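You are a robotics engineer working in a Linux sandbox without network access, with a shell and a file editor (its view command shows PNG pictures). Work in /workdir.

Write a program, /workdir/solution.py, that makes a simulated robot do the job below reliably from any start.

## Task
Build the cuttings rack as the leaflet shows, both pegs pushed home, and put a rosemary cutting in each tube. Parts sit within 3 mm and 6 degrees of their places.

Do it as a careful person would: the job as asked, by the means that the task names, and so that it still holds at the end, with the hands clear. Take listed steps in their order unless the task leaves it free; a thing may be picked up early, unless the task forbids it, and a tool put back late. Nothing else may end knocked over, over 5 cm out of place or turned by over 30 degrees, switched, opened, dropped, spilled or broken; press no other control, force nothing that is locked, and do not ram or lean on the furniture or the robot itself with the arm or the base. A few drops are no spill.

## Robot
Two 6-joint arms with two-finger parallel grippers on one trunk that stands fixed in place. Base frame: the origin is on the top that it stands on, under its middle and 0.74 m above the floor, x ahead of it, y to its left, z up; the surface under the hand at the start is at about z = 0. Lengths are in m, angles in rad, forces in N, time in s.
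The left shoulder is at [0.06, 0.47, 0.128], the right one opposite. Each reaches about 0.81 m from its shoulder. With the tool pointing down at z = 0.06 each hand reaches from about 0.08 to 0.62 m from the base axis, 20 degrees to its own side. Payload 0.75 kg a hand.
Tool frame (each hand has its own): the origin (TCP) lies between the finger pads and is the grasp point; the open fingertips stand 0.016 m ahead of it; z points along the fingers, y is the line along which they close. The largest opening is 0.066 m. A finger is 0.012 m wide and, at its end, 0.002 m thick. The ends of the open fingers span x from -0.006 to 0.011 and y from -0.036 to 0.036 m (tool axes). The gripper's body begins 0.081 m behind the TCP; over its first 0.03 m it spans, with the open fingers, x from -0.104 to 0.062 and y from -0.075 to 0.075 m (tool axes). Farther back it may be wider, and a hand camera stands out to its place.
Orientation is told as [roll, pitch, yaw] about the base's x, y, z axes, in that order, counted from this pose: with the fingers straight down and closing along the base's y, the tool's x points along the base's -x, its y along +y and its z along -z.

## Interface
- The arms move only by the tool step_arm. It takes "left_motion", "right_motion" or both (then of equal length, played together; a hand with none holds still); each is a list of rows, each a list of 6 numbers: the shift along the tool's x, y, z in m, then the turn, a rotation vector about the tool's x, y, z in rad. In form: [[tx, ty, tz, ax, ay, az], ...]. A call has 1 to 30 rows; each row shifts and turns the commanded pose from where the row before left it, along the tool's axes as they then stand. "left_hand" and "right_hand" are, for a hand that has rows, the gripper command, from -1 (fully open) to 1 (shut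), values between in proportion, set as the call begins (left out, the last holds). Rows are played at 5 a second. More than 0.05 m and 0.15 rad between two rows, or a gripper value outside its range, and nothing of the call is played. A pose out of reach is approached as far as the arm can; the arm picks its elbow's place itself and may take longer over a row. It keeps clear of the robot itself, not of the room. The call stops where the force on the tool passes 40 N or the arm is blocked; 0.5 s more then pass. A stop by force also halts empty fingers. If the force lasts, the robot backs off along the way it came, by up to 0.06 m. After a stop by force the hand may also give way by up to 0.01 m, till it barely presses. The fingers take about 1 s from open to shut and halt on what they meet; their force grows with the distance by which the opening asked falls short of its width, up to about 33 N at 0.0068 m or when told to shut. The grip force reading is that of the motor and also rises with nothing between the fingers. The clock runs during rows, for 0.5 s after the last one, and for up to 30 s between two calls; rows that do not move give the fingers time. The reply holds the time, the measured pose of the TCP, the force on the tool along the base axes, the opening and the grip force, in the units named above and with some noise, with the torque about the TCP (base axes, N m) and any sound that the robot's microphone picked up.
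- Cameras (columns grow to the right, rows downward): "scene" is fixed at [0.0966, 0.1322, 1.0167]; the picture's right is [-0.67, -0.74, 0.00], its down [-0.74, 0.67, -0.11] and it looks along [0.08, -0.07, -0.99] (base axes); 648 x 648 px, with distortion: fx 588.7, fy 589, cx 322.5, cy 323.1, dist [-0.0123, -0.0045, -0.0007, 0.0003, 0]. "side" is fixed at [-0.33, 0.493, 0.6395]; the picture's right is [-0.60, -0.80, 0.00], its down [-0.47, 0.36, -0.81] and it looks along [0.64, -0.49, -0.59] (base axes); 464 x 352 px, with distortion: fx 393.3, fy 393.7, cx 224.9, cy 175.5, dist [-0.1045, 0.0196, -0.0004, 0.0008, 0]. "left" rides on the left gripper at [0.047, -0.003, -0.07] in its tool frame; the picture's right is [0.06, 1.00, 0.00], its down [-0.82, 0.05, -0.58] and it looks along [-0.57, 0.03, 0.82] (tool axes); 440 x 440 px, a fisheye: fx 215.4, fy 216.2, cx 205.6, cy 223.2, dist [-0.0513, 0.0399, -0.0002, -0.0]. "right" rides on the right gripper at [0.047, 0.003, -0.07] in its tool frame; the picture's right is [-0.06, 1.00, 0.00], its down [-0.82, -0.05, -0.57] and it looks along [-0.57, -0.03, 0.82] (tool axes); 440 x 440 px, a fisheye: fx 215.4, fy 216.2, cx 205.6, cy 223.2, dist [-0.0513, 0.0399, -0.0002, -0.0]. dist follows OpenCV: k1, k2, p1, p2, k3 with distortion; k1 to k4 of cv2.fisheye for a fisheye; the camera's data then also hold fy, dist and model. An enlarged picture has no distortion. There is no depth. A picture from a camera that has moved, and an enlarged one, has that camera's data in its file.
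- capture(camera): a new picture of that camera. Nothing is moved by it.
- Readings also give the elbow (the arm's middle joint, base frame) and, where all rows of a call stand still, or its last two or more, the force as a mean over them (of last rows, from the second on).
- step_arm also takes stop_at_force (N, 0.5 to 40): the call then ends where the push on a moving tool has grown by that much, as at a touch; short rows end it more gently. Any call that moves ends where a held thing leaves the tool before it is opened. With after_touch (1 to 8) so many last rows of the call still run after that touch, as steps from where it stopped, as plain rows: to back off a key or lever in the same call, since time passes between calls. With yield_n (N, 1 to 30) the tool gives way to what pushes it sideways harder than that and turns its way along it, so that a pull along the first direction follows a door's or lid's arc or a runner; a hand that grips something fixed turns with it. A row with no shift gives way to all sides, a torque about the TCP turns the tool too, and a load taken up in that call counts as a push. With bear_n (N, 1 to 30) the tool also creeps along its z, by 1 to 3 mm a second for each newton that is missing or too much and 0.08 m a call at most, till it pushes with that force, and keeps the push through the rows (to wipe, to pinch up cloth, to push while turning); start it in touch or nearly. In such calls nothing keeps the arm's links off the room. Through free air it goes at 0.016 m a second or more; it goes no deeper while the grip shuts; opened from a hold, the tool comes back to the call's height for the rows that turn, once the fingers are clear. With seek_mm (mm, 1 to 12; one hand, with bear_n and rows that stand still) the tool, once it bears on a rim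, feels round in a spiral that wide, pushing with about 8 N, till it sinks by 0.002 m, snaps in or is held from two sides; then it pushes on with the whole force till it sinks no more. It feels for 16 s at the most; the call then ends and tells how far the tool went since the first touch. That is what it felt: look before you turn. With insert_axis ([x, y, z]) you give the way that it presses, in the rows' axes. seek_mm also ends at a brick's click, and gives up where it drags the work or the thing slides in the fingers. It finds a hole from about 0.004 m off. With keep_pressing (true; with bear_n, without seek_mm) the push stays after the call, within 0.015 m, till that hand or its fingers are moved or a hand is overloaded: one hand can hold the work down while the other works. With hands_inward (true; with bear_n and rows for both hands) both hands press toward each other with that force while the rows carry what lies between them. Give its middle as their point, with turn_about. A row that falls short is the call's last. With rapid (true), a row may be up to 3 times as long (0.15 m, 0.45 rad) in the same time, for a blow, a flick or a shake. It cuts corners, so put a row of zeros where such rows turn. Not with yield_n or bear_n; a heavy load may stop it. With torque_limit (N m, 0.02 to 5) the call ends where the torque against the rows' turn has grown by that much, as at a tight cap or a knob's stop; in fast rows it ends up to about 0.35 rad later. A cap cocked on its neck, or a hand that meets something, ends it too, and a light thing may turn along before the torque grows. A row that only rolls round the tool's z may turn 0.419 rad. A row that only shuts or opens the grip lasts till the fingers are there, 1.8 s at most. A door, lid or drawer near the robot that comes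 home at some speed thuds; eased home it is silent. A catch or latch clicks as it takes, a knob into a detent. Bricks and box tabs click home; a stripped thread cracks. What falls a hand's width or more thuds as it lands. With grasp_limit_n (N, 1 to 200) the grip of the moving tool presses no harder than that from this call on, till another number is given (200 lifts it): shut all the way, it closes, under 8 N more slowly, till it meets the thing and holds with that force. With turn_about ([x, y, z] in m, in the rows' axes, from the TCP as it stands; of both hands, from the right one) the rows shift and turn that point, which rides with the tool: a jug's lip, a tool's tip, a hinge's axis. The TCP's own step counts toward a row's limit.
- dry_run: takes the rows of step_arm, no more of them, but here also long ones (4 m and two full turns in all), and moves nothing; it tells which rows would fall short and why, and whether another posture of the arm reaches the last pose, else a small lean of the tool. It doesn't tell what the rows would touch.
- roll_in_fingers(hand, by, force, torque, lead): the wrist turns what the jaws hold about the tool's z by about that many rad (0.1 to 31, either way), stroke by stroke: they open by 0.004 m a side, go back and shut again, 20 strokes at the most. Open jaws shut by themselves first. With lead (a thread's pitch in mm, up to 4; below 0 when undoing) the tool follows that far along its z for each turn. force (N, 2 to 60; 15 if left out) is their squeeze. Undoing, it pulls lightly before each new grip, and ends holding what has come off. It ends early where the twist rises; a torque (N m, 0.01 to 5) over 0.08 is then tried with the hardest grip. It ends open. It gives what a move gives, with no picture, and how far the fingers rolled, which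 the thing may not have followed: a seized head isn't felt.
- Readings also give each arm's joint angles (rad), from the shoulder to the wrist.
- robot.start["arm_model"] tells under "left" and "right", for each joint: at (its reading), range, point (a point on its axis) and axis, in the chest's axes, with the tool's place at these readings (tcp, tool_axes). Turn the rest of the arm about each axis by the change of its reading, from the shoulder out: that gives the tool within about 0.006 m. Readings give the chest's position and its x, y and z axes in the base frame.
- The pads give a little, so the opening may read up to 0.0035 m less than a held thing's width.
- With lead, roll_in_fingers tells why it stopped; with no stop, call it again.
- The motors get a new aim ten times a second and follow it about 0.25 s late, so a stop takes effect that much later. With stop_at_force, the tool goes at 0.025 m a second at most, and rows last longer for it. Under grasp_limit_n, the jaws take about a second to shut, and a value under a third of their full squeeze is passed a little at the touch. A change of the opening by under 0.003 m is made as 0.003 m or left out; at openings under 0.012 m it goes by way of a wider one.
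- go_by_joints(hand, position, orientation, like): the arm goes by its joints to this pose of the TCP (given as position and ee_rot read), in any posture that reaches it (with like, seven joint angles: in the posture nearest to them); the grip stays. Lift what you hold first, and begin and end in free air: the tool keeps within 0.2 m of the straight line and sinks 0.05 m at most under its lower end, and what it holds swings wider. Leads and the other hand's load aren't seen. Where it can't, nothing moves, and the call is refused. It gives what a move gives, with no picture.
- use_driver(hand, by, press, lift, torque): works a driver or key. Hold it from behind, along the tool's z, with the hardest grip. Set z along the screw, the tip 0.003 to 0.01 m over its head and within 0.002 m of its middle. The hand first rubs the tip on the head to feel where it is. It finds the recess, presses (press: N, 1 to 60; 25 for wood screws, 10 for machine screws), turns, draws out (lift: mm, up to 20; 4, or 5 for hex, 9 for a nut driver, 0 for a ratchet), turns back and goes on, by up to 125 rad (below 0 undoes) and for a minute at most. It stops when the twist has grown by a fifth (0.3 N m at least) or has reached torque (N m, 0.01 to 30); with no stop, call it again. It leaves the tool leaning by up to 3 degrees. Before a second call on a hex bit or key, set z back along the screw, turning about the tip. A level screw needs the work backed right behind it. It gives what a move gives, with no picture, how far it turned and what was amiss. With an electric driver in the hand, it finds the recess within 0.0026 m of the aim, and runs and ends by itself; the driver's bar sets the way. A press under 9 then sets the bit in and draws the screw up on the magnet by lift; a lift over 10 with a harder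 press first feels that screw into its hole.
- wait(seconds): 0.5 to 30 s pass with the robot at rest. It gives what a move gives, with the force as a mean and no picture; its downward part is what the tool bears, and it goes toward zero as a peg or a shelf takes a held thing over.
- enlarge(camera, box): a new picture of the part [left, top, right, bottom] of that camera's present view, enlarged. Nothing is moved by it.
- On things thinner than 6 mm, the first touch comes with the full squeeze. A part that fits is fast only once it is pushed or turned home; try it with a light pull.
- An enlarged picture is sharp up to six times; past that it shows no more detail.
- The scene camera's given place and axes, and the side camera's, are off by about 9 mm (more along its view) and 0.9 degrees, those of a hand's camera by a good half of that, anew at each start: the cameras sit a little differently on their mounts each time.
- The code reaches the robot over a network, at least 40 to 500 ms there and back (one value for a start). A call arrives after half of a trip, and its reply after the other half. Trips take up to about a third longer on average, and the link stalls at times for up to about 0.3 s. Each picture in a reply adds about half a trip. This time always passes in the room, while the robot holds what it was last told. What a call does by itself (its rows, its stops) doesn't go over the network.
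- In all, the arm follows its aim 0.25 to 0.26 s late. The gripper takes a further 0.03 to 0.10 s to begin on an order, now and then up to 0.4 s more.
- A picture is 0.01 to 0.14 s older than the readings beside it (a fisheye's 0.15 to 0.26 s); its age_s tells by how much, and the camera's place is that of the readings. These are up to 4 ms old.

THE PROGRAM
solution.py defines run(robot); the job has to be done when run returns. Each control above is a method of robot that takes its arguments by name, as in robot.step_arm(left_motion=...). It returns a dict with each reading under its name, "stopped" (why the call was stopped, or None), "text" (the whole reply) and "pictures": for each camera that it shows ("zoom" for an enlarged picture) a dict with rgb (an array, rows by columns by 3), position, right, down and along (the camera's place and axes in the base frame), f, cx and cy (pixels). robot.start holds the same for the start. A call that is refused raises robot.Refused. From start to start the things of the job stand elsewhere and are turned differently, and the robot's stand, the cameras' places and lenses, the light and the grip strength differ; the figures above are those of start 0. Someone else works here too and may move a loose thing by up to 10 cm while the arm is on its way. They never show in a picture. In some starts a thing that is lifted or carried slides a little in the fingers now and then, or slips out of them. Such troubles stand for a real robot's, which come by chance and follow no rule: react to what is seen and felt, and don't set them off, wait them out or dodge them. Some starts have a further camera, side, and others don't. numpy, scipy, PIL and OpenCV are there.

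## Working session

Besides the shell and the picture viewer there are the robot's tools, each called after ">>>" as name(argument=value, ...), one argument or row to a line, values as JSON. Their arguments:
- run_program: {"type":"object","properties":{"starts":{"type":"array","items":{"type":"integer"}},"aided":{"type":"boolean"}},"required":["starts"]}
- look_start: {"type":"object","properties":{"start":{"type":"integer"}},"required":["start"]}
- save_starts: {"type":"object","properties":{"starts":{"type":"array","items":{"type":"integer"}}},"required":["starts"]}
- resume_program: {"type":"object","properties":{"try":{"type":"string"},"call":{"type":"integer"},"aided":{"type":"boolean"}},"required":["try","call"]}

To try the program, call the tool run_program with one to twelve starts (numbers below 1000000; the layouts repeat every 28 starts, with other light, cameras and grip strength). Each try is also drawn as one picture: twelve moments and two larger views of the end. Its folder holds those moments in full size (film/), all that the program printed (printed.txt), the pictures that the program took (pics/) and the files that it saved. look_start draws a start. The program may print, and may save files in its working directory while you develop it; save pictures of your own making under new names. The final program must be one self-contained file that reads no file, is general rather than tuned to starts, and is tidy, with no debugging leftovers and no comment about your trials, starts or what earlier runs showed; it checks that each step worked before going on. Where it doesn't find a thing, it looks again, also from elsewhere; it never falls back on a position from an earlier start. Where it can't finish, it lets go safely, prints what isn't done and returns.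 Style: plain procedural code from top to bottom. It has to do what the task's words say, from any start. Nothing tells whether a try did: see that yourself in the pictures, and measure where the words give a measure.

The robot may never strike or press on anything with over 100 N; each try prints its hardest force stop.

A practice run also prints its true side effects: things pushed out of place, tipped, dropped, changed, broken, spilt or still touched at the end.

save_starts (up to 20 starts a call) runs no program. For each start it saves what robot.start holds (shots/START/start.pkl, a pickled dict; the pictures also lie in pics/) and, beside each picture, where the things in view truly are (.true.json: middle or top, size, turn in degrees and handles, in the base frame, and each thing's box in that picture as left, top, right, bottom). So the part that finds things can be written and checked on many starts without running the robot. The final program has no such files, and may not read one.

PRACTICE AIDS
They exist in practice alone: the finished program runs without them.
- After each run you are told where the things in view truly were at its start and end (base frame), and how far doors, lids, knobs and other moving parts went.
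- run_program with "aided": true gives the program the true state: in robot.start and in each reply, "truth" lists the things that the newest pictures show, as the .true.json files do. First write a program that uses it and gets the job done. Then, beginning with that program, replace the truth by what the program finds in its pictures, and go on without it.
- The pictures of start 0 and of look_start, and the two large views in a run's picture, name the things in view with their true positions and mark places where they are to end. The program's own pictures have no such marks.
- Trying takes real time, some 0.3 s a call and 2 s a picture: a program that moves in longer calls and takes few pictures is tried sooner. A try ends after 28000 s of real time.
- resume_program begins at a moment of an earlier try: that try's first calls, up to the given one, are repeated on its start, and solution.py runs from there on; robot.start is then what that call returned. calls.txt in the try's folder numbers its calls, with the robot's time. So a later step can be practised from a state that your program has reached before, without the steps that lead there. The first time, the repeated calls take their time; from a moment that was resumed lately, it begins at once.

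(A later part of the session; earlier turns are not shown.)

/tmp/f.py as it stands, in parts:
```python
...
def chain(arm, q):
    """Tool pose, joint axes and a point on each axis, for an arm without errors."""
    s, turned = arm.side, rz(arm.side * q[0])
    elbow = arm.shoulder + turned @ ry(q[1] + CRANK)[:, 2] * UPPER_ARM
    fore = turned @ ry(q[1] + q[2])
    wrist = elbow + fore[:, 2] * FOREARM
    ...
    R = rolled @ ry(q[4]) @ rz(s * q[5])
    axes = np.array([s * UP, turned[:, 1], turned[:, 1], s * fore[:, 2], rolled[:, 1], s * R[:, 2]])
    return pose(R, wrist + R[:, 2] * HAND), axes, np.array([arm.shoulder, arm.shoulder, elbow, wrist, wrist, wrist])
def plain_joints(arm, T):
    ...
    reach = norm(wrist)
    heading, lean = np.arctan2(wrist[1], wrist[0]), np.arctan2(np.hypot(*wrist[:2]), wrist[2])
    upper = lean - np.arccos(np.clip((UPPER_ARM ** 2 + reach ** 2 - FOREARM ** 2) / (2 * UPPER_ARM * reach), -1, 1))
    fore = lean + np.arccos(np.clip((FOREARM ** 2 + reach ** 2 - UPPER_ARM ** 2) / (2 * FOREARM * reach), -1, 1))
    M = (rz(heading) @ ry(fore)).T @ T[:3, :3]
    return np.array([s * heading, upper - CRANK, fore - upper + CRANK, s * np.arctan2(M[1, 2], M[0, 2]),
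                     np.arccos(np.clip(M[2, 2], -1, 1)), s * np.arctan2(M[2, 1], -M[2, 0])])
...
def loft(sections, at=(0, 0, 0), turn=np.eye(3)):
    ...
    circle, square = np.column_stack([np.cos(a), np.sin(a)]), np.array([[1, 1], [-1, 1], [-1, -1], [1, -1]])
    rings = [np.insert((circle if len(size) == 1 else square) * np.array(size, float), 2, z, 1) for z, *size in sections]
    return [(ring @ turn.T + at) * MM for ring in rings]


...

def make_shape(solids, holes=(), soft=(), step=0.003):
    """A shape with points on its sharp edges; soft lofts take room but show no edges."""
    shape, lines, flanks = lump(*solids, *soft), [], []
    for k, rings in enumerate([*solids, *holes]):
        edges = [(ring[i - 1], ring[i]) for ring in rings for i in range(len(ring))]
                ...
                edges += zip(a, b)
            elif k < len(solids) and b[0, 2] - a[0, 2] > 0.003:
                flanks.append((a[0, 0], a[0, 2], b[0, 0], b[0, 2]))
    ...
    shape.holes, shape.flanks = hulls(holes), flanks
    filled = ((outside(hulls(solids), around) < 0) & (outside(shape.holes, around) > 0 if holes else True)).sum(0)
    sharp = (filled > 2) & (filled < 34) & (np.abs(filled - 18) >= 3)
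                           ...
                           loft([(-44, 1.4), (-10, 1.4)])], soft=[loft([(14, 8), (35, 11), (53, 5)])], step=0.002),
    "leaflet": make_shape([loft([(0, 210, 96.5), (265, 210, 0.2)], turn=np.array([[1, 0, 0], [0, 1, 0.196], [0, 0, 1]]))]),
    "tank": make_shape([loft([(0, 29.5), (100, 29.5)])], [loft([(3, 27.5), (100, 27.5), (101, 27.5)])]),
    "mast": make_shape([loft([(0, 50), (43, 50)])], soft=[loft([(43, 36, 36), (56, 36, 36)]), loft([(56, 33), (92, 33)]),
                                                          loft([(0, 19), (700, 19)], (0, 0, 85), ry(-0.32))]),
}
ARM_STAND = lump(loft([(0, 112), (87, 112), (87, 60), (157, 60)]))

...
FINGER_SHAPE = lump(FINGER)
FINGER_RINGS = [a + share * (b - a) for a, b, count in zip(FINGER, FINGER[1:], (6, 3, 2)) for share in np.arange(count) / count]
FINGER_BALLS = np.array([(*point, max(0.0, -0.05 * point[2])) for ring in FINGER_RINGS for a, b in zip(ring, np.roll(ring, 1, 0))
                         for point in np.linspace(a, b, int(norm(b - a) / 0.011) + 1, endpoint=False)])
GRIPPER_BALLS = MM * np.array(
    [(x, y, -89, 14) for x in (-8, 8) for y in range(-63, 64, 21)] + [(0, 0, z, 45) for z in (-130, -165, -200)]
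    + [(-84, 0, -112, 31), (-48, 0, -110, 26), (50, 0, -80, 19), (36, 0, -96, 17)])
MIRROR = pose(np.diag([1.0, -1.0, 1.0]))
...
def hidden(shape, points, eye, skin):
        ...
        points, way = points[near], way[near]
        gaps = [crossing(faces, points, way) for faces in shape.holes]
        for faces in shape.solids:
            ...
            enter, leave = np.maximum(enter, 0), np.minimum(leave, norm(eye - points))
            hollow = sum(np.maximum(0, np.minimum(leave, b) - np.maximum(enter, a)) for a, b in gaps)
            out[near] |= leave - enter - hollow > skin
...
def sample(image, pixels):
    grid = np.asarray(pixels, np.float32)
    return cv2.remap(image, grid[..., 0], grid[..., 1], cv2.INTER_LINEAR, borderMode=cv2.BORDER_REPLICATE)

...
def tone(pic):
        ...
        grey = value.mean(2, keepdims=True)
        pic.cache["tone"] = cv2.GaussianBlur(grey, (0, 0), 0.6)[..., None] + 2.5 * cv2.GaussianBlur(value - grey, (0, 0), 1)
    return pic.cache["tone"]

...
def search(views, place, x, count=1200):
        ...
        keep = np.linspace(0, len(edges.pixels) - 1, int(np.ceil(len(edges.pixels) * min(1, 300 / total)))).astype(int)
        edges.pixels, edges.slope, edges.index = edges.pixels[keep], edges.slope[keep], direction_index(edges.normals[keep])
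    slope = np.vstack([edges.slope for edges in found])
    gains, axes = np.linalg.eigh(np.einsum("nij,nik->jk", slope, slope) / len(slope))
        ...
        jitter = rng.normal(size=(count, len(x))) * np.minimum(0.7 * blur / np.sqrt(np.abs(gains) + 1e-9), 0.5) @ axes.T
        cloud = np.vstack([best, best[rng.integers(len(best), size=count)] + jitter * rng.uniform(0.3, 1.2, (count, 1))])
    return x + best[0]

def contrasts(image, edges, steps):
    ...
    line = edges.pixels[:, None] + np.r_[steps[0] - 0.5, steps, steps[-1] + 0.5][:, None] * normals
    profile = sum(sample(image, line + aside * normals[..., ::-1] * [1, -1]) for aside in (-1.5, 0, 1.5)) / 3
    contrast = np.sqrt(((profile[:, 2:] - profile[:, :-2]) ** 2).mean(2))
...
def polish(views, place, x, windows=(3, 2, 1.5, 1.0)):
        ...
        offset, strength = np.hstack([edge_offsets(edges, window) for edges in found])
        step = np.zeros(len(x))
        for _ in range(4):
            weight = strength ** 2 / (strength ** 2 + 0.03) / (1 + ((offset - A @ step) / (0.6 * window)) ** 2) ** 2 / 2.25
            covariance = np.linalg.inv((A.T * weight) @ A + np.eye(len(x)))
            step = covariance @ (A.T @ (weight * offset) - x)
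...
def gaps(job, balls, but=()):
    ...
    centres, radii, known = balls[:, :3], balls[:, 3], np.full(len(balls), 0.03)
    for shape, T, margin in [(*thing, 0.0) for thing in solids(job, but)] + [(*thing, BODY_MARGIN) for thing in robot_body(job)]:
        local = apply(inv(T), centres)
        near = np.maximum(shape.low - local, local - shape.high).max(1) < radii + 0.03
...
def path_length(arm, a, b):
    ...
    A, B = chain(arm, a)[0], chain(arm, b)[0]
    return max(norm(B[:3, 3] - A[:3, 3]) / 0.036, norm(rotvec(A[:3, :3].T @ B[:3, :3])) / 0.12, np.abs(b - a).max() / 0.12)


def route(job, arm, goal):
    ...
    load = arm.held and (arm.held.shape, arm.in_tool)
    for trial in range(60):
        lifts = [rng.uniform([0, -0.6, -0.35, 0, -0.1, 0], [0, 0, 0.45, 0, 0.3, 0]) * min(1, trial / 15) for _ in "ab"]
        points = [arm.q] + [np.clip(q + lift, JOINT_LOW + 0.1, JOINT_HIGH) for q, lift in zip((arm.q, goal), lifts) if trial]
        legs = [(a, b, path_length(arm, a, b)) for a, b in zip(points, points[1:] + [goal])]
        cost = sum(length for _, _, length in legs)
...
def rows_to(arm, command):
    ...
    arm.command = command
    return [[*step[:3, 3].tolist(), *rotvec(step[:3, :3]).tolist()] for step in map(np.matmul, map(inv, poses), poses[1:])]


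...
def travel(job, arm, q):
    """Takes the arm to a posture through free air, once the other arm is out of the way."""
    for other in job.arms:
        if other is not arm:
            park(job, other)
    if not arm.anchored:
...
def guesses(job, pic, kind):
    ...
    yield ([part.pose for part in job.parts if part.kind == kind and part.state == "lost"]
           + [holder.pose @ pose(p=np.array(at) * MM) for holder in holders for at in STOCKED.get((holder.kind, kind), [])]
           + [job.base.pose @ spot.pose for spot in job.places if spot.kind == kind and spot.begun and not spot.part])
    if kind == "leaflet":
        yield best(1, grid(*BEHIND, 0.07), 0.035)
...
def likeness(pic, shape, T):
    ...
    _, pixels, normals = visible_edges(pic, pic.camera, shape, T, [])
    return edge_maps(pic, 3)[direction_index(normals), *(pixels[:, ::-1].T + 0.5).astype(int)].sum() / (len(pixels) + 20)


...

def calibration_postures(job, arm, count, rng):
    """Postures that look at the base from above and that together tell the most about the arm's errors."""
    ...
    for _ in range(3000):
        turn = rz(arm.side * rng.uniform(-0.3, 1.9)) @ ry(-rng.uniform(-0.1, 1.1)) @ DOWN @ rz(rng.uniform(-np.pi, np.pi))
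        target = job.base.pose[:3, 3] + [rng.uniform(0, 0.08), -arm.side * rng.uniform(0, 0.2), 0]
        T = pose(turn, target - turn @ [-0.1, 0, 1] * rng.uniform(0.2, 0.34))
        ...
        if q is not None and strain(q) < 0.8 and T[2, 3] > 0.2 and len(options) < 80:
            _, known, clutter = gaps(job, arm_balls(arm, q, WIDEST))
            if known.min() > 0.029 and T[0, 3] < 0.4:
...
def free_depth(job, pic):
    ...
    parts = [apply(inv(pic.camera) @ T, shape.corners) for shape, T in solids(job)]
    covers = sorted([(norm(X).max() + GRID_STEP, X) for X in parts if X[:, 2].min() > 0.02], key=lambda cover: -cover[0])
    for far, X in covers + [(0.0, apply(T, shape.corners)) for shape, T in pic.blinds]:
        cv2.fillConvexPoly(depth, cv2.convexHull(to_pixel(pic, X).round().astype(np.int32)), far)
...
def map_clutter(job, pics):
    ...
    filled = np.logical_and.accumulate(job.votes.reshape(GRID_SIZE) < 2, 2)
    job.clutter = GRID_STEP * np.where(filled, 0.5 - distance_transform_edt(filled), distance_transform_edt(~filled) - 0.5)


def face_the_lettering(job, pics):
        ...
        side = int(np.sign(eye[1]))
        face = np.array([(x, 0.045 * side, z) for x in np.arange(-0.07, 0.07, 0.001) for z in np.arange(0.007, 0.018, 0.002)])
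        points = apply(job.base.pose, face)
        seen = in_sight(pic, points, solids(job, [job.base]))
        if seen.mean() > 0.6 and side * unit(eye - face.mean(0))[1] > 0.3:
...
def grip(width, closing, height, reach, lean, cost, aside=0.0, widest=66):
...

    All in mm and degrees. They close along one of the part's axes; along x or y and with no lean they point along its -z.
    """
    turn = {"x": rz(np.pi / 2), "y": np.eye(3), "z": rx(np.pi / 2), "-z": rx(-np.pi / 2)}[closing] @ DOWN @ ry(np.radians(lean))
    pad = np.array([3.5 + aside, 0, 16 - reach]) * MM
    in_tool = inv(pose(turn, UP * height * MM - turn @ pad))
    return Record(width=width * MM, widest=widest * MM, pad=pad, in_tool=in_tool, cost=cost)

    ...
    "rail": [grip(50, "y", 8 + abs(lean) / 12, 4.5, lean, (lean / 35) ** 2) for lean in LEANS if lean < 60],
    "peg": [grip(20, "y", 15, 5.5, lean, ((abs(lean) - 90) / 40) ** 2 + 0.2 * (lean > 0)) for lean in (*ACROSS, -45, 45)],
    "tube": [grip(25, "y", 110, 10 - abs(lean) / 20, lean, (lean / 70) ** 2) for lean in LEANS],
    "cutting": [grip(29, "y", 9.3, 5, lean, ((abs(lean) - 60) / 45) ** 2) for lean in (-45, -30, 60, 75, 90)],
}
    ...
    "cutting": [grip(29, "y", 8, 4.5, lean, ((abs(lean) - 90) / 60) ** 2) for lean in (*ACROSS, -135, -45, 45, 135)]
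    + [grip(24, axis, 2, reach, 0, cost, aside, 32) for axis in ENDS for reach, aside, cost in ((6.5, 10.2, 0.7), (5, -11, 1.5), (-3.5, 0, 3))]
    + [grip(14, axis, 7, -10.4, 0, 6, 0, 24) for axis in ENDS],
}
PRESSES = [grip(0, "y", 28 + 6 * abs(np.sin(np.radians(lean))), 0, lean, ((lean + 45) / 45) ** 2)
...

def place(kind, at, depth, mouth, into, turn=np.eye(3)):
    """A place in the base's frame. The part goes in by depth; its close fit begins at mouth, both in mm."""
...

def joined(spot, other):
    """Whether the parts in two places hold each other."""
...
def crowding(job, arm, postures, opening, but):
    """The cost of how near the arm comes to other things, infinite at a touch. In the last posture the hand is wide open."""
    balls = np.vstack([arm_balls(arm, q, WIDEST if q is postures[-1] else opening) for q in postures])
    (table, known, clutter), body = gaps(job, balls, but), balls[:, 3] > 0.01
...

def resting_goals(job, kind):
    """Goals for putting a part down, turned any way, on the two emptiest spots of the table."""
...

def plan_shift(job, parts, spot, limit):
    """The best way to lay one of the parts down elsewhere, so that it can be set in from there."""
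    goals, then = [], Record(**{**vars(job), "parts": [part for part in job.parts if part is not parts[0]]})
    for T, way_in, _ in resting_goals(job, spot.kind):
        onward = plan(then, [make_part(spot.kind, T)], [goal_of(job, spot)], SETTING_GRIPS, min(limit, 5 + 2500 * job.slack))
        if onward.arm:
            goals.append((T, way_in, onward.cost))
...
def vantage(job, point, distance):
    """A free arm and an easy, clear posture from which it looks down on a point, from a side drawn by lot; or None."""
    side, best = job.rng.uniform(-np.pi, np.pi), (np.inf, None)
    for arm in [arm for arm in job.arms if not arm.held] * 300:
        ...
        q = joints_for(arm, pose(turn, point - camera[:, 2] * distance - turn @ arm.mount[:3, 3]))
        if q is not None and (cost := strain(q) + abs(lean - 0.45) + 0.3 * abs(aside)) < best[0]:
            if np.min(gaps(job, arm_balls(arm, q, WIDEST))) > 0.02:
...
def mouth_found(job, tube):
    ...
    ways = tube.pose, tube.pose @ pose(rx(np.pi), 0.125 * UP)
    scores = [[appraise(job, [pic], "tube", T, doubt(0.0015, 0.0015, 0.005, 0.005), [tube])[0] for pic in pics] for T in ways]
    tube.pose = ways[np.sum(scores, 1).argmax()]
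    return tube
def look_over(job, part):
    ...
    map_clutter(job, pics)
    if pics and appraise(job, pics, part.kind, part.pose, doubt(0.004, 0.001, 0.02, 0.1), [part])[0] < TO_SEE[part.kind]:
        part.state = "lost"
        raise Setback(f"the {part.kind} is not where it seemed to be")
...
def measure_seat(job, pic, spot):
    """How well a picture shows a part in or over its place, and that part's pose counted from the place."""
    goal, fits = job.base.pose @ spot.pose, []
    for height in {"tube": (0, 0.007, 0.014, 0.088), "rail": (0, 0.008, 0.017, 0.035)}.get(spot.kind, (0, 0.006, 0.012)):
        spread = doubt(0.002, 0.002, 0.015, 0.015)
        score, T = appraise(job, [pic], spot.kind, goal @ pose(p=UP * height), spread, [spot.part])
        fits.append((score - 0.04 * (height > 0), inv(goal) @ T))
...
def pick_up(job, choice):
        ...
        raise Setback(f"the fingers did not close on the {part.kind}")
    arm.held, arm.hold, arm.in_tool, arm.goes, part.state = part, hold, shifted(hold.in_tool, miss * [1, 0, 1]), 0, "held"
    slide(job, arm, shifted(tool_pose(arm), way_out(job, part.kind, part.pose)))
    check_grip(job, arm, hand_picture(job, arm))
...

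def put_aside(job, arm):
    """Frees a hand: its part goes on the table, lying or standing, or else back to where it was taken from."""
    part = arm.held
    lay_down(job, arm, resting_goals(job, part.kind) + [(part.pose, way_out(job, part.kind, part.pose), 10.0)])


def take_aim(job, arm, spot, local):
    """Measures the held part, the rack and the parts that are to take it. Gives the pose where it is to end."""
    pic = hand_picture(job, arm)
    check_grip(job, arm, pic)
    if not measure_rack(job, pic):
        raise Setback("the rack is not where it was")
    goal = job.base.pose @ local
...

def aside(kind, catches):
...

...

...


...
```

```bash
cd /workdir && cp -r src src_bak7 && cat > t1.py <<'E'
from ed import *
# p1
sub('p1','''    s, turned = arm.side, rz(arm.side * q[0])
    elbow = arm.shoulder + turned @ ry(q[1] + CRANK)[:, 2] * UPPER_ARM
    fore = turned @ ry(q[1] + q[2])''','''    s, swung = arm.side, rz(arm.side * q[0])
    elbow = arm.shoulder + swung @ ry(q[1] + CRANK)[:, 2] * UPPER_ARM
    fore = swung @ ry(q[1] + q[2])''')
sub('p1','[s * UP, turned[:, 1], turned[:, 1], s','[s * UP, swung[:, 1], swung[:, 1], s')
sub('p1','    heading, lean = np.arctan2','    swing, lean = np.arctan2')
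sub('p1','(rz(heading) @ ry(fore))','(rz(swing) @ ry(fore))')
sub('p1','[s * heading, upper','[s * swing, upper')
# p2
sub('p2','''    rings = [np.insert((circle if len(size) == 1 else square) * np.array(size, float), 2, z, 1) for z, *size in sections]
''','''    rings = [np.insert((circle if len(size) == 1 else square) * np.array(size, float), 2, z, 1)
             for z, *size in sections]
''')
sub('p2','''    "leaflet": make_shape([loft([(0, 210, 96.5), (265, 210, 0.2)], turn=np.array([[1, 0, 0], [0, 1, 0.196], [0, 0, 1]]))]),
''','''    "leaflet": make_shape([loft([(0, 210, 96.5), (265, 210, 0.2)],
                                turn=np.array([[1, 0, 0], [0, 1, 0.196], [0, 0, 1]]))]),
''')
sub('p2','''    "mast": make_shape([loft([(0, 50), (43, 50)])], soft=[loft([(43, 36, 36), (56, 36, 36)]), loft([(56, 33), (92, 33)]),
                                                          loft([(0, 19), (700, 19)], (0, 0, 85), ry(-0.32))]),
''','''    "mast": make_shape([loft([(0, 50), (43, 50)])],
                       soft=[loft([(43, 36, 36), (56, 36, 36)]), loft([(56, 33), (92, 33)]),
                             loft([(0, 19), (700, 19)], (0, 0, 85), ry(-0.32))]),
''')
block('p2','FINGER_RINGS =','GRIPPER_BALLS','''FINGER_RINGS = [a + share * (b - a) for a, b, count in zip(FINGER, FINGER[1:], (6, 3, 2))
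                for share in np.arange(count) / count]
FINGER_BALLS = np.array([(*point, max(0.0, -0.05 * point[2]))
                         for ring in FINGER_RINGS for a, b in zip(ring, np.roll(ring, 1, 0))
                         for point in np.linspace(a, b, int(norm(b - a) / 0.011) + 1, endpoint=False)])
''')
# p3
sub('p3','''    grid = np.asarray(pixels, np.float32)
    return cv2.remap(image, grid[..., 0], grid[..., 1],''','''    at = np.asarray(pixels, np.float32)
    return cv2.remap(image, at[..., 0], at[..., 1],''')
sub('p3','''        pic.cache["tone"] = cv2.GaussianBlur(grey, (0, 0), 0.6)[..., None] + 2.5 * cv2.GaussianBlur(value - grey, (0, 0), 1)
''','''        colour = cv2.GaussianBlur(value - grey, (0, 0), 1)
        pic.cache["tone"] = cv2.GaussianBlur(grey, (0, 0), 0.6)[..., None] + 2.5 * colour
''')
sub('p3','''        edges.pixels, edges.slope, edges.index = edges.pixels[keep], edges.slope[keep], direction_index(edges.normals[keep])
''','''        edges.pixels, edges.slope = edges.pixels[keep], edges.slope[keep]
        edges.index = direction_index(edges.normals[keep])
''')
sub('p3','''        cloud = np.vstack([best, best[rng.integers(len(best), size=count)] + jitter * rng.uniform(0.3, 1.2, (count, 1))])
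''','''        parents = best[rng.integers(len(best), size=count)]
        cloud = np.vstack([best, parents + jitter * rng.uniform(0.3, 1.2, (count, 1))])
''')
sub('p3','''        step = np.zeros(len(x))
        for _ in range(4):
            weight = strength ** 2 / (strength ** 2 + 0.03) / (1 + ((offset - A @ step) / (0.6 * window)) ** 2) ** 2 / 2.25
''','''        step, sureness = np.zeros(len(x)), strength ** 2 / (strength ** 2 + 0.03)
        for _ in range(4):
            weight = sureness / (1 + ((offset - A @ step) / (0.6 * window)) ** 2) ** 2 / 2.25
''')
sub('p3','line + aside * normals[..., ::-1] * [1, -1]) for aside in','line + along * normals[..., ::-1] * [1, -1]) for along in')
# p4
sub('p4','''    for shape, T, margin in [(*thing, 0.0) for thing in solids(job, but)] + [(*thing, BODY_MARGIN) for thing in robot_body(job)]:
''','''    things = [(*thing, 0.0) for thing in solids(job, but)] + [(*thing, BODY_MARGIN) for thing in robot_body(job)]
    for shape, T, margin in things:
''')
sub('p4','''    return max(norm(B[:3, 3] - A[:3, 3]) / 0.036, norm(rotvec(A[:3, :3].T @ B[:3, :3])) / 0.12, np.abs(b - a).max() / 0.12)
''','''    turn = max(norm(rotvec(A[:3, :3].T @ B[:3, :3])), np.abs(b - a).max())
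    return max(norm(B[:3, 3] - A[:3, 3]) / 0.036, turn / 0.12)
''')
sub('p4','''    for trial in range(60):
        lifts = [rng.uniform([0, -0.6, -0.35, 0, -0.1, 0], [0, 0, 0.45, 0, 0.3, 0]) * min(1, trial / 15) for _ in "ab"]
        points = [arm.q] + [np.clip(q + lift, JOINT_LOW + 0.1, JOINT_HIGH) for q, lift in zip((arm.q, goal), lifts) if trial]
''','''    for draw in range(60):
        lifts = rng.uniform([0, -0.6, -0.35, 0, -0.1, 0], [0, 0, 0.45, 0, 0.3, 0], (2, 6)) * min(1, draw / 15)
        points = [arm.q, *np.clip([arm.q, goal] + lifts, JOINT_LOW + 0.1, JOINT_HIGH)] if draw else [arm.q]
''')
sub('p4','''    return [[*step[:3, 3].tolist(), *rotvec(step[:3, :3]).tolist()] for step in map(np.matmul, map(inv, poses), poses[1:])]
''','''    steps = [inv(A) @ B for A, B in zip(poses, poses[1:])]
    return [[*step[:3, 3].tolist(), *rotvec(step[:3, :3]).tolist()] for step in steps]
''')
sub('p4','''out of the way."""
    for other in job.arms:''','''out of the way."""
    if q is None:
        raise Setback(f"the {arm.name} arm does not reach there")
    for other in job.arms:''')
# p6
sub('p6','''           + [holder.pose @ pose(p=np.array(at) * MM) for holder in holders for at in STOCKED.get((holder.kind, kind), [])]
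''','''           + [holder.pose @ pose(p=np.array(at) * MM) for holder in holders
              for at in STOCKED.get((holder.kind, kind), [])]
''')
sub('p6','''    return edge_maps(pic, 3)[direction_index(normals), *(pixels[:, ::-1].T + 0.5).astype(int)].sum() / (len(pixels) + 20)
''','''    columns, rows = (pixels.T + 0.5).astype(int)
    return edge_maps(pic, 3)[direction_index(normals), rows, columns].sum() / (len(pixels) + 20)
''')
# p7
sub('p7','''        turn = rz(arm.side * rng.uniform(-0.3, 1.9)) @ ry(-rng.uniform(-0.1, 1.1)) @ DOWN @ rz(rng.uniform(-np.pi, np.pi))
''','''        swing, lean, roll = rng.uniform([-0.3, -0.1, -np.pi], [1.9, 1.1, np.pi])
        turn = rz(arm.side * swing) @ ry(-lean) @ DOWN @ rz(roll)
''')
sub('p7','''            _, known, clutter = gaps(job, arm_balls(arm, q, WIDEST))''','''            _, known, _ = gaps(job, arm_balls(arm, q, WIDEST))''')
sub('p7','''    covers = sorted([(norm(X).max() + GRID_STEP, X) for X in parts if X[:, 2].min() > 0.02], key=lambda cover: -cover[0])
''','''    covers = [(norm(X).max() + GRID_STEP, X) for X in parts if X[:, 2].min() > 0.02]
    covers.sort(key=lambda cover: -cover[0])
''')
sub('p7','''    job.clutter = GRID_STEP * np.where(filled, 0.5 - distance_transform_edt(filled), distance_transform_edt(~filled) - 0.5)
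''','''    within, beyond = distance_transform_edt(filled) - 0.5, distance_transform_edt(~filled) - 0.5
    job.clutter = GRID_STEP * np.where(filled, -within, beyond)
''')
sub('p7','''        face = np.array([(x, 0.045 * side, z) for x in np.arange(-0.07, 0.07, 0.001) for z in np.arange(0.007, 0.018, 0.002)])
''','''        face = np.array([(x, 0.045 * side, z) for x in np.arange(-0.07, 0.07, 0.001)
                         for z in np.arange(0.007, 0.018, 0.002)])
''')
# p8
sub('p8','''    All in mm and degrees. They close along one of the part's axes; along x or y and with no lean they point along its -z.
    """
    turn = {"x": rz(np.pi / 2), "y": np.eye(3), "z": rx(np.pi / 2), "-z": rx(-np.pi / 2)}[closing] @ DOWN @ ry(np.radians(lean))
''','''    They close along one of the part's axes; along x or y and with no lean they point along its -z.
    All in mm and degrees.
    """
    upright = {"x": rz(np.pi / 2), "y": np.eye(3), "z": rx(np.pi / 2), "-z": rx(-np.pi / 2)}[closing] @ DOWN
    turn = upright @ ry(np.radians(lean))
''')
sub('p8','    upright = {"x"','    square = {"x"'); sub('p8','turn = upright @ ry','turn = square @ ry')
sub('p8','''    "peg": [grip(20, "y", 15, 5.5, lean, ((abs(lean) - 90) / 40) ** 2 + 0.2 * (lean > 0)) for lean in (*ACROSS, -45, 45)],
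''','''    "peg": [grip(20, "y", 15, 5.5, lean, ((abs(lean) - 90) / 40) ** 2 + 0.2 * (lean > 0))
            for lean in (*ACROSS, -45, 45)],
''')
sub('p8','''    + [grip(24, axis, 2, reach, 0, cost, aside, 32) for axis in ENDS for reach, aside, cost in ((6.5, 10.2, 0.7), (5, -11, 1.5), (-3.5, 0, 3))]
''','''    + [grip(24, axis, 2, reach, 0, cost, aside, 32) for axis in ENDS
       for reach, aside, cost in ((6.5, 10.2, 0.7), (5, -11, 1.5), (-3.5, 0, 3))]
''')
block('p8','def place(kind','def joined','''def make_place(kind, at, depth, mouth, into, turn=np.eye(3)):
    """A place in the base's frame. The part goes in by depth; its close fit begins at mouth, both in mm."""
    return Record(kind=kind, pose=pose(turn, np.array(at) * MM), depth=depth * MM, mouth=mouth * MM, into=into,
                  part=None, begun=False)


def rack_places():
    """The places in the leaflet's order."""
    return ([make_place("upright", (x, 0, 8), 16, 16, "base") for x in SLOTS]
            + [make_place("rail", (0, 0, 84), 37, 37, "upright")]
            + [make_place("peg", (x, -25, 8 + PEG_HOLE), 42, 42, "upright", rx(np.pi / 2)) for x in SLOTS]
            + [make_place("tube", (x, 0, 8), 92, 92, "rail") for x in SOCKETS]
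            + [make_place("cutting", (x, 0, 133), 44, 10, "tube") for x in SOCKETS])


''')
sub('p8','''    """The cost of how near the arm comes to other things, infinite at a touch. In the last posture the hand is wide open."""
''','''    """The cost of how near the arm comes to other things, infinite at a touch. The hand opens wide at the end."""
''')
sub('p8','''    for T, way_in, _ in resting_goals(job, spot.kind):
        onward = plan(then, [make_part(spot.kind, T)], [goal_of(job, spot)], SETTING_GRIPS, min(limit, 5 + 2500 * job.slack))
''','''    onward_limit = min(limit, 5 + 2500 * job.slack)
    for T, way_in, _ in resting_goals(job, spot.kind):
        onward = plan(then, [make_part(spot.kind, T)], [goal_of(job, spot)], SETTING_GRIPS, onward_limit)
''')
sub('p8','''    """A free arm and an easy, clear posture from which it looks down on a point, from a side drawn by lot; or None."""
''','''    """A free arm and an easy, clear posture in which it looks down on a point from a side drawn by lot, or None."""
''')
sub('p8','''        if q is not None and (cost := strain(q)''','''        if q is not None and (cost := strain(q)''')
block('p8','def resting_goals','def plan_shift','''def resting_goals(job, kind, rests):
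    """Goals for putting a part down in one of the rests, turned any way, on the two emptiest spots of the table."""
    spots = np.array(grid((0.2, -0.2), (0.48, 0.3), 0.02, 0.02))
    room = np.minimum(*gaps(job, np.insert(spots, 3, 0.1, 1))[1:]) - 0.1 * norm(spots[:, :2] - (0.33, 0.0))
    chosen = spots[room.argmax()], spots[(room - (norm(spots - spots[room.argmax()]) < 0.06)).argmax()]
    poses = [pose(rz(k * np.pi / 4), spot * [1, 1, 0] + MM * UP) @ rest for spot in chosen for rest in rests
             for k in range(8)]
    return [(T, 0.04 * UP, 0.0) for T in poses
            if np.min(gaps(job, np.insert(apply(T, SHAPES[kind].points), 3, 0, 1))[1:]) > 0.008]


''')
sub('p8','in resting_goals(job, spot.kind):','in resting_goals(job, spot.kind, rests_of(spot.kind)):')
# p9
sub('p9','''    scores = [[appraise(job, [pic], "tube", T, doubt(0.0015, 0.0015, 0.005, 0.005), [tube])[0] for pic in pics] for T in ways]
''','''    spread = doubt(0.0015, 0.0015, 0.005, 0.005)
    scores = [[appraise(job, [pic], "tube", T, spread, [tube])[0] for pic in pics] for T in ways]
''')
sub('p9','''    if pics and appraise(job, pics, part.kind, part.pose, doubt(0.004, 0.001, 0.02, 0.1), [part])[0] < TO_SEE[part.kind]:
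''','''    spread = doubt(0.004, 0.001, 0.02, 0.1)
    if pics and appraise(job, pics, part.kind, part.pose, spread, [part])[0] < TO_SEE[part.kind]:
''')
sub('p9','''    goal, fits = job.base.pose @ spot.pose, []
    for height in {"tube": (0, 0.007, 0.014, 0.088), "rail": (0, 0.008, 0.017, 0.035)}.get(spot.kind, (0, 0.006, 0.012)):
        spread = doubt(0.002, 0.002, 0.015, 0.015)
''','''    goal, spread, fits = job.base.pose @ spot.pose, doubt(0.002, 0.002, 0.015, 0.015), []
    heights = {"tube": (0, 0.007, 0.014, 0.088), "rail": (0, 0.008, 0.017, 0.035)}.get(spot.kind, (0, 0.006, 0.012))
    for height in heights:
''')
sub('p9','''    arm.held, arm.hold, arm.in_tool, arm.goes, part.state = part, hold, shifted(hold.in_tool, miss * [1, 0, 1]), 0, "held"
''','''    arm.held, arm.hold, arm.in_tool, arm.goes = part, hold, shifted(hold.in_tool, miss * [1, 0, 1]), 0
    part.state = "held"
''')
block('p9','def put_aside','def take_aim','''def put_aside(job, arm):
    """Frees a hand: its part goes on the table, else back to where it was taken from, else down as it is held."""
    part, turn = arm.held, held_pose(arm)[:3, :3]
    as_held = lying(part.kind, turn, 0.0)
    as_held = shifted(as_held, -UP * apply(as_held, part.shape.corners)[:, 2].min())
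    goals = resting_goals(job, part.kind, rests_of(part.kind))
    goals += [(part.pose, way_out(job, part.kind, part.pose), 10.0)]
    goals += [(T, way_in, 30.0) for T, way_in, _ in resting_goals(job, part.kind, [as_held])]
    lay_down(job, arm, goals)


''')
block('p9','def aside(kind','def feed','''def nudge(kind, catches):
    """Where a part is tried after catching: ever farther round its place. A tube is leaned, as the rail holds it."""
    way, top = np.sqrt(catches) * rz(2.4 * catches)[:, 0], pose(p=0.13 * UP)
    if kind == "tube":
        return top @ pose(rot(np.cross(way * [0.01, 0.006, 0], UP))) @ inv(top)
    return pose(p=0.00045 * way)


''')
sub('p9','goal @ aside(','goal @ nudge(',0)
sub('p9','''    options = [(cheapest(job, arm, puts([(near, near[:3, 2] * 0.012, hold.cost)], 16, hold.in_tool), hold, 40.0), arm, hold)
               for hold in PRESSES for arm in job.arms]
''','''    way_in = near[:3, 2] * 0.012
    options = [(cheapest(job, arm, puts([(near, way_in, hold.cost)], 16, hold.in_tool), hold, 40.0), arm, hold)
               for hold in PRESSES for arm in job.arms]
''')
# pz
sub('pz','''        fit = fit_things([pic], [(part.shape, part.pose) for part in firm], solids(job, firm), doubt(0.003, 0.001, 0.003, 0.04))
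''','''        fit = fit_things([pic], [(part.shape, part.pose) for part in firm], solids(job, firm),
                         doubt(0.003, 0.001, 0.003, 0.04))
''')
sub('pz','''        if kind in SQUEEZE and missing(job, kind) and any(part.kind == kind and part.state == "lost" for part in job.parts):
''','''        lost = any(part.kind == kind and part.state == "lost" for part in job.parts)
        if kind in SQUEEZE and lost and missing(job, kind):
''')
sub('pz','''    """The leaflet's next step. Like parts go in from right to left, but for the cuttings, which come from the right."""
''','''    """The leaflet's next step. Like parts go in from right to left, the cuttings from left to right."""
''')
sub('pz','''    return min(alike, key=lambda spot: goal_of(job, spot)[0][1, 3] * (-1 if spot.kind == "cutting" else 1), default=None)
''','''    alike.sort(key=lambda spot: goal_of(job, spot)[0][1, 3], reverse=bool(alike) and alike[0].kind == "cutting")
    return alike[0] if alike else None
''')
sub('pz','''        if later > 5 and later > easiest_pick(job, part) + 3 and (shift := plan_shift(job, [part], job.places[-1], later)).arm:
            move_over(job, shift)
''','''        if later > 5 and later > easiest_pick(job, part) + 3:
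            shift = plan_shift(job, [part], job.places[-1], later)
            if shift.arm:
                move_over(job, shift)
''')
sub('pz','''    parts = [part for part in loose(job, spot.kind) if sticks_in(job, spot, part.kind, part.pose)] or loose(job, spot.kind)
''','''    parts = loose(job, spot.kind)
    parts = [part for part in parts if sticks_in(job, spot, part.kind, part.pose)] or parts
''')
sub('pz','''    for limit, job.slack in ((10.0, 0.0), (30.0, 0.0), (30.0, 0.002), (30.0, 0.004)):
''','''    for limit, slack in ((10.0, 0.0), (30.0, 0.0), (30.0, 0.002), (30.0, 0.004)):
        job.slack = slack
''')
sub('pz','''    empty = [spot.kind for spot in job.places if spot.part is None]
    print("The rack is built and planted." if done else f"Not done: {', '.join(empty) or 'the last check of the pegs'}.")''','''    left = ", ".join(spot.kind for spot in job.places if spot.part is None) or "the last check of the seats and pegs"
    print("The rack is built and planted." if done else f"Not done: {left}.")
''')
block('pz','def next_place','def move_over','''def next_place(job):
    """The leaflet's next step, or None. Like parts go in from right to left, the cuttings from left to right."""
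    empty = [spot for spot in job.places if spot.part is None]
    if not empty:
        return None
    alike = sorted((spot for spot in empty if spot.kind == empty[0].kind), key=lambda spot: goal_of(job, spot)[0][1, 3])
    return alike[-1] if empty[0].kind == "cutting" else alike[0]


''')
E
python t1.py && python mkfinal.py /tmp/f.py && awk 'length>120{print FNR": "$0}' /tmp/f.py
cat > lint.py <<'E'
import ast,sys,builtins
src=open(sys.argv[1]).read(); t=ast.parse(src)
top={n.name for n in t.body if isinstance(n,(ast.FunctionDef,ast.ClassDef))}|{x.id for n in t.body if isinstance(n,ast.Assign) for g in n.targets for x in ast.walk(g) if isinstance(x,ast.Name)}|{a.asname or a.name for n in t.body if isinstance(n,(ast.Import,ast.ImportFrom)) for a in n.names}
loads=[x.id for x in ast.walk(t) if isinstance(x,ast.Name) and isinstance(x.ctx,ast.Load)]
print('unused top',[n for n in top if n not in loads])
for f in t.body:
    if isinstance(f,ast.FunctionDef):
        st={x.id for x in ast.walk(f) if isinstance(x,ast.Name) and isinstance(x.ctx,ast.Store)}|{a.arg for x in ast.walk(f) if isinstance(x,ast.arguments) for a in x.args+([x.vararg] if x.vararg else [])+([x.kwarg] if x.kwarg else [])}|{x.name for x in ast.walk(f) if isinstance(x,(ast.FunctionDef,ast.ExceptHandler)) and x is not f and x.name}
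        ld={x.id for x in ast.walk(f) if isinstance(x,ast.Name) and isinstance(x.ctx,ast.Load)}
        if st-ld-{'_'}: print(f.name,'unused',st-ld-{'_'})
        if st&top: print(f.name,'shadows',st&top)
        if ld-st-top-set(dir(builtins)): print(f.name,'UNDEFINED',ld-st-top-set(dir(builtins)))
attrs_st={k.arg for x in ast.walk(t) if isinstance(x,ast.Call) and getattr(x.func,'id','')=='Record' for k in x.keywords}|{x.attr for x in ast.walk(t) if isinstance(x,ast.Attribute) and isinstance(x.ctx,ast.Store)}
attrs_ld={x.attr for x in ast.walk(t) if isinstance(x,ast.Attribute) and isinstance(x.ctx,ast.Load)}
print('attrs never read',attrs_st-attrs_ld)
E
python lint.py /tmp/f.py
```

```text
1932 lines; longest 121 ; over 120: 1
1320:                 put = cheapest(job, arm, puts(goals, TURNS[kind], hold.in_tool), hold, best.cost - hold.cost - pick.cost)
unused top ['run']
make_shape shadows {'solids'}
hidden shadows {'gaps'}
survey unused {'T'}
attrs never read {None}
```

```bash
cd /workdir && cat > t2.py <<'E'
from ed import *
sub('p4','np.clip([arm.q, goal] + lifts,','np.clip(lifts + [arm.q, goal],')
sub('p8','''                put = cheapest(job, arm, puts(goals, TURNS[kind], hold.in_tool), hold, best.cost - hold.cost - pick.cost)
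                if put.pose is not None:
                    best = Record(cost=hold.cost + pick.cost + put.cost, arm=arm, hold=hold, pick=pick, put=put)
''','''                spent = hold.cost + pick.cost
                put = cheapest(job, arm, puts(goals, TURNS[kind], hold.in_tool), hold, best.cost - spent)
                if put.pose is not None:
                    best = Record(cost=spent + put.cost, arm=arm, hold=hold, pick=pick, put=put)
''')
block('pz','    for part in standing(job):\n        if part.state == "loose":','    for kind in WANTED:\n        find(job, pic, kind, 1)','''    for part in [part for part in job.parts if part.state == "loose"]:
        score, _ = appraise(job, [pic], part.kind, part.pose, doubt(0.002, 0.001, 0.003, 0.02), [part])
        DEBUG('survey', part.kind, score)
        if score < TO_SEE[part.kind]:
            part.state = "lost"
''')
sub('p2','def make_shape(solids, holes','def make_shape(bodies, holes')
sub('p2','lump(*solids, *soft)','lump(*bodies, *soft)')
sub('p2','enumerate([*solids, *holes])','enumerate([*bodies, *holes])')
sub('p2','k < len(solids)','k < len(bodies)')
sub('p2','outside(hulls(solids), around)','outside(hulls(bodies), around)')
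sub('p2','gaps = [crossing(faces','voids = [crossing(faces'); sub('p2','for a, b in gaps)','for a, b in voids)')
E
python t2.py && python mkfinal.py /tmp/f.py && python lint.py /tmp/f.py
cat > t3.py <<'E'
from k3 import *
job=last_job('030_start57')
old={}
for f in sorted(glob.glob('/workdir/src_bak7/p*.py')): exec(compile(open(f).read(),f,'exec'),old)
old['DEBUG']=DEBUG
arm=job.arms[0]
q=calibration_postures(job,arm,8,np.random.default_rng(0)); q0=old['calibration_postures'](job,arm,8,np.random.default_rng(0))
print('cal same',np.abs(np.array(q)-q0).max())
g=joints_for(arm,pose(DOWN,(0.3,0.0,0.17)))
print('route same',np.abs(np.array(route(job,arm,g))-old['route'](job,arm,g)).max(),len(route(job,arm,g)))
# put_aside with swung parts
def lay_down(job,arm,goals):
    put=cheapest(job, arm, puts(goals, TURNS[arm.held.kind], arm.in_tool), arm.hold, 60.0)
    print('  ',arm.name,arm.held.kind,len(goals),round(put.cost,1),put.pose is not None and (put.pose[:3,2].round(2),apply(put.pose,arm.held.shape.corners)[:,2].min().round(4)))
for kind in SQUEEZE:
  for swing in (0,0.7):
    for arm in job.arms[:1]:
        arm.q=joints_for(arm,pose(DOWN,(0.3,0.25,0.25))); arm.hold=SETTING_GRIPS[kind][2]; arm.in_tool=pose(ry(swing))@arm.hold.in_tool
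        arm.held=make_part(kind,pose(p=(2,0,0))); t=time.time(); put_aside(job,arm); arm.held=None
E
python t3.py
```

```text
1932 lines; longest 120 ; over 120: 0
unused top ['run']
attrs never read {None}
cal same 0.0
route same 0.0 1Traceback (most recent call last):
  File "/workdir/t3.py", line 19, in <module>
    arm.held=make_part(kind,pose(p=(2,0,0))); t=time.time(); put_aside(job,arm); arm.held=None
                                                             ~~~~~~~~~^^^^^^^^^
  File "/workdir/src/p9_handling.py", line 222, in put_aside
    lay_down(job, arm, goals)
    ~~~~~~~~^^^^^^^^^^^^^^^^^
  File "/workdir/src/p9_handling.py", line 205, in lay_down
    travel(job, arm, joints_for(arm, shifted(put.pose, way_out(job, part.kind, put.pose)) @ inv(arm.in_tool)))
    ~~~~~~^^^^^^^^^^^^^^^^^^^^^^^^^^^^^^^^^^^^^^^^^^^^^^^^^^^^^^^^^^^^^^^^^^^^^^^^^^^^^^^^^^^^^^^^^^^^^^^^^^^^
  File "/workdir/src/p4_motion.py", line 186, in travel
    drive(job, arm, route(job, arm, q))
    ~~~~~^^^^^^^^^^^^^^^^^^^^^^^^^^^^^^
  File "/workdir/src/p4_motion.py", line 144, in drive
    play(job, arm, rows + [[0.0] * 6], **options)
    ~~~~^^^^^^^^^^^^^^^^^^^^^^^^^^^^^^^^^^^^^^^^^
  File "/workdir/src/p4_motion.py", line 117, in play
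    reply = note(job, job.robot.step_arm(**{arm.name + "_motion": rows[first:first + 30]}, **options))
                      ^^^^^^^^^^^^^^^^^^
AttributeError: 'NoneType' object has no attribute 'step_arm'
```

```bash
cd /workdir && sed -i 's/^for kind in SQUEEZE:/import lib; lib.lay_down=lay_down\nfor kind in SQUEEZE:/' t3.py && python t3.py
```

```text
cal same 0.0
route same 0.0 1
   left upright 61 0.0 (array([0., 0., 1.]), np.float64(0.001))
   left upright 61 0.2 (array([0., 1., 0.]), np.float64(0.001))
   left rail 5 30.4 (array([ 0.  , -0.26,  0.97]), np.float64(0.001))
   left rail 6 30.2 (array([-0.  , -0.82,  0.57]), np.float64(0.001))
   left peg 33 0.0 (array([ 0.71, -0.71,  0.  ]), np.float64(0.001))
   left peg 33 0.1 (array([-0.71, -0.71,  0.  ]), np.float64(0.001))
   left tube 45 0.0 (array([0., 0., 1.]), np.float64(0.001))
   left tube 45 0.1 (array([0., 0., 1.]), np.float64(0.001))
   left cutting 33 0.2 (array([0.71, 0.71, 0.  ]), np.float64(0.001))
   left cutting 33 30.0 (array([-0.24,  0.24,  0.94]), np.float64(0.001))
```

```bash
cd /workdir && python mkfinal.py && python lint.py solution.py && grep -n -i -E "debug|pickle|open\(|truth|start [0-9]" solution.py; md5sum solution.py
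```

```text
1932 lines; longest 120 ; over 120: 0
unused top ['run']
attrs never read {None}
d2d3f7711ae085b2233a0228d874b1a9  solution.py
```

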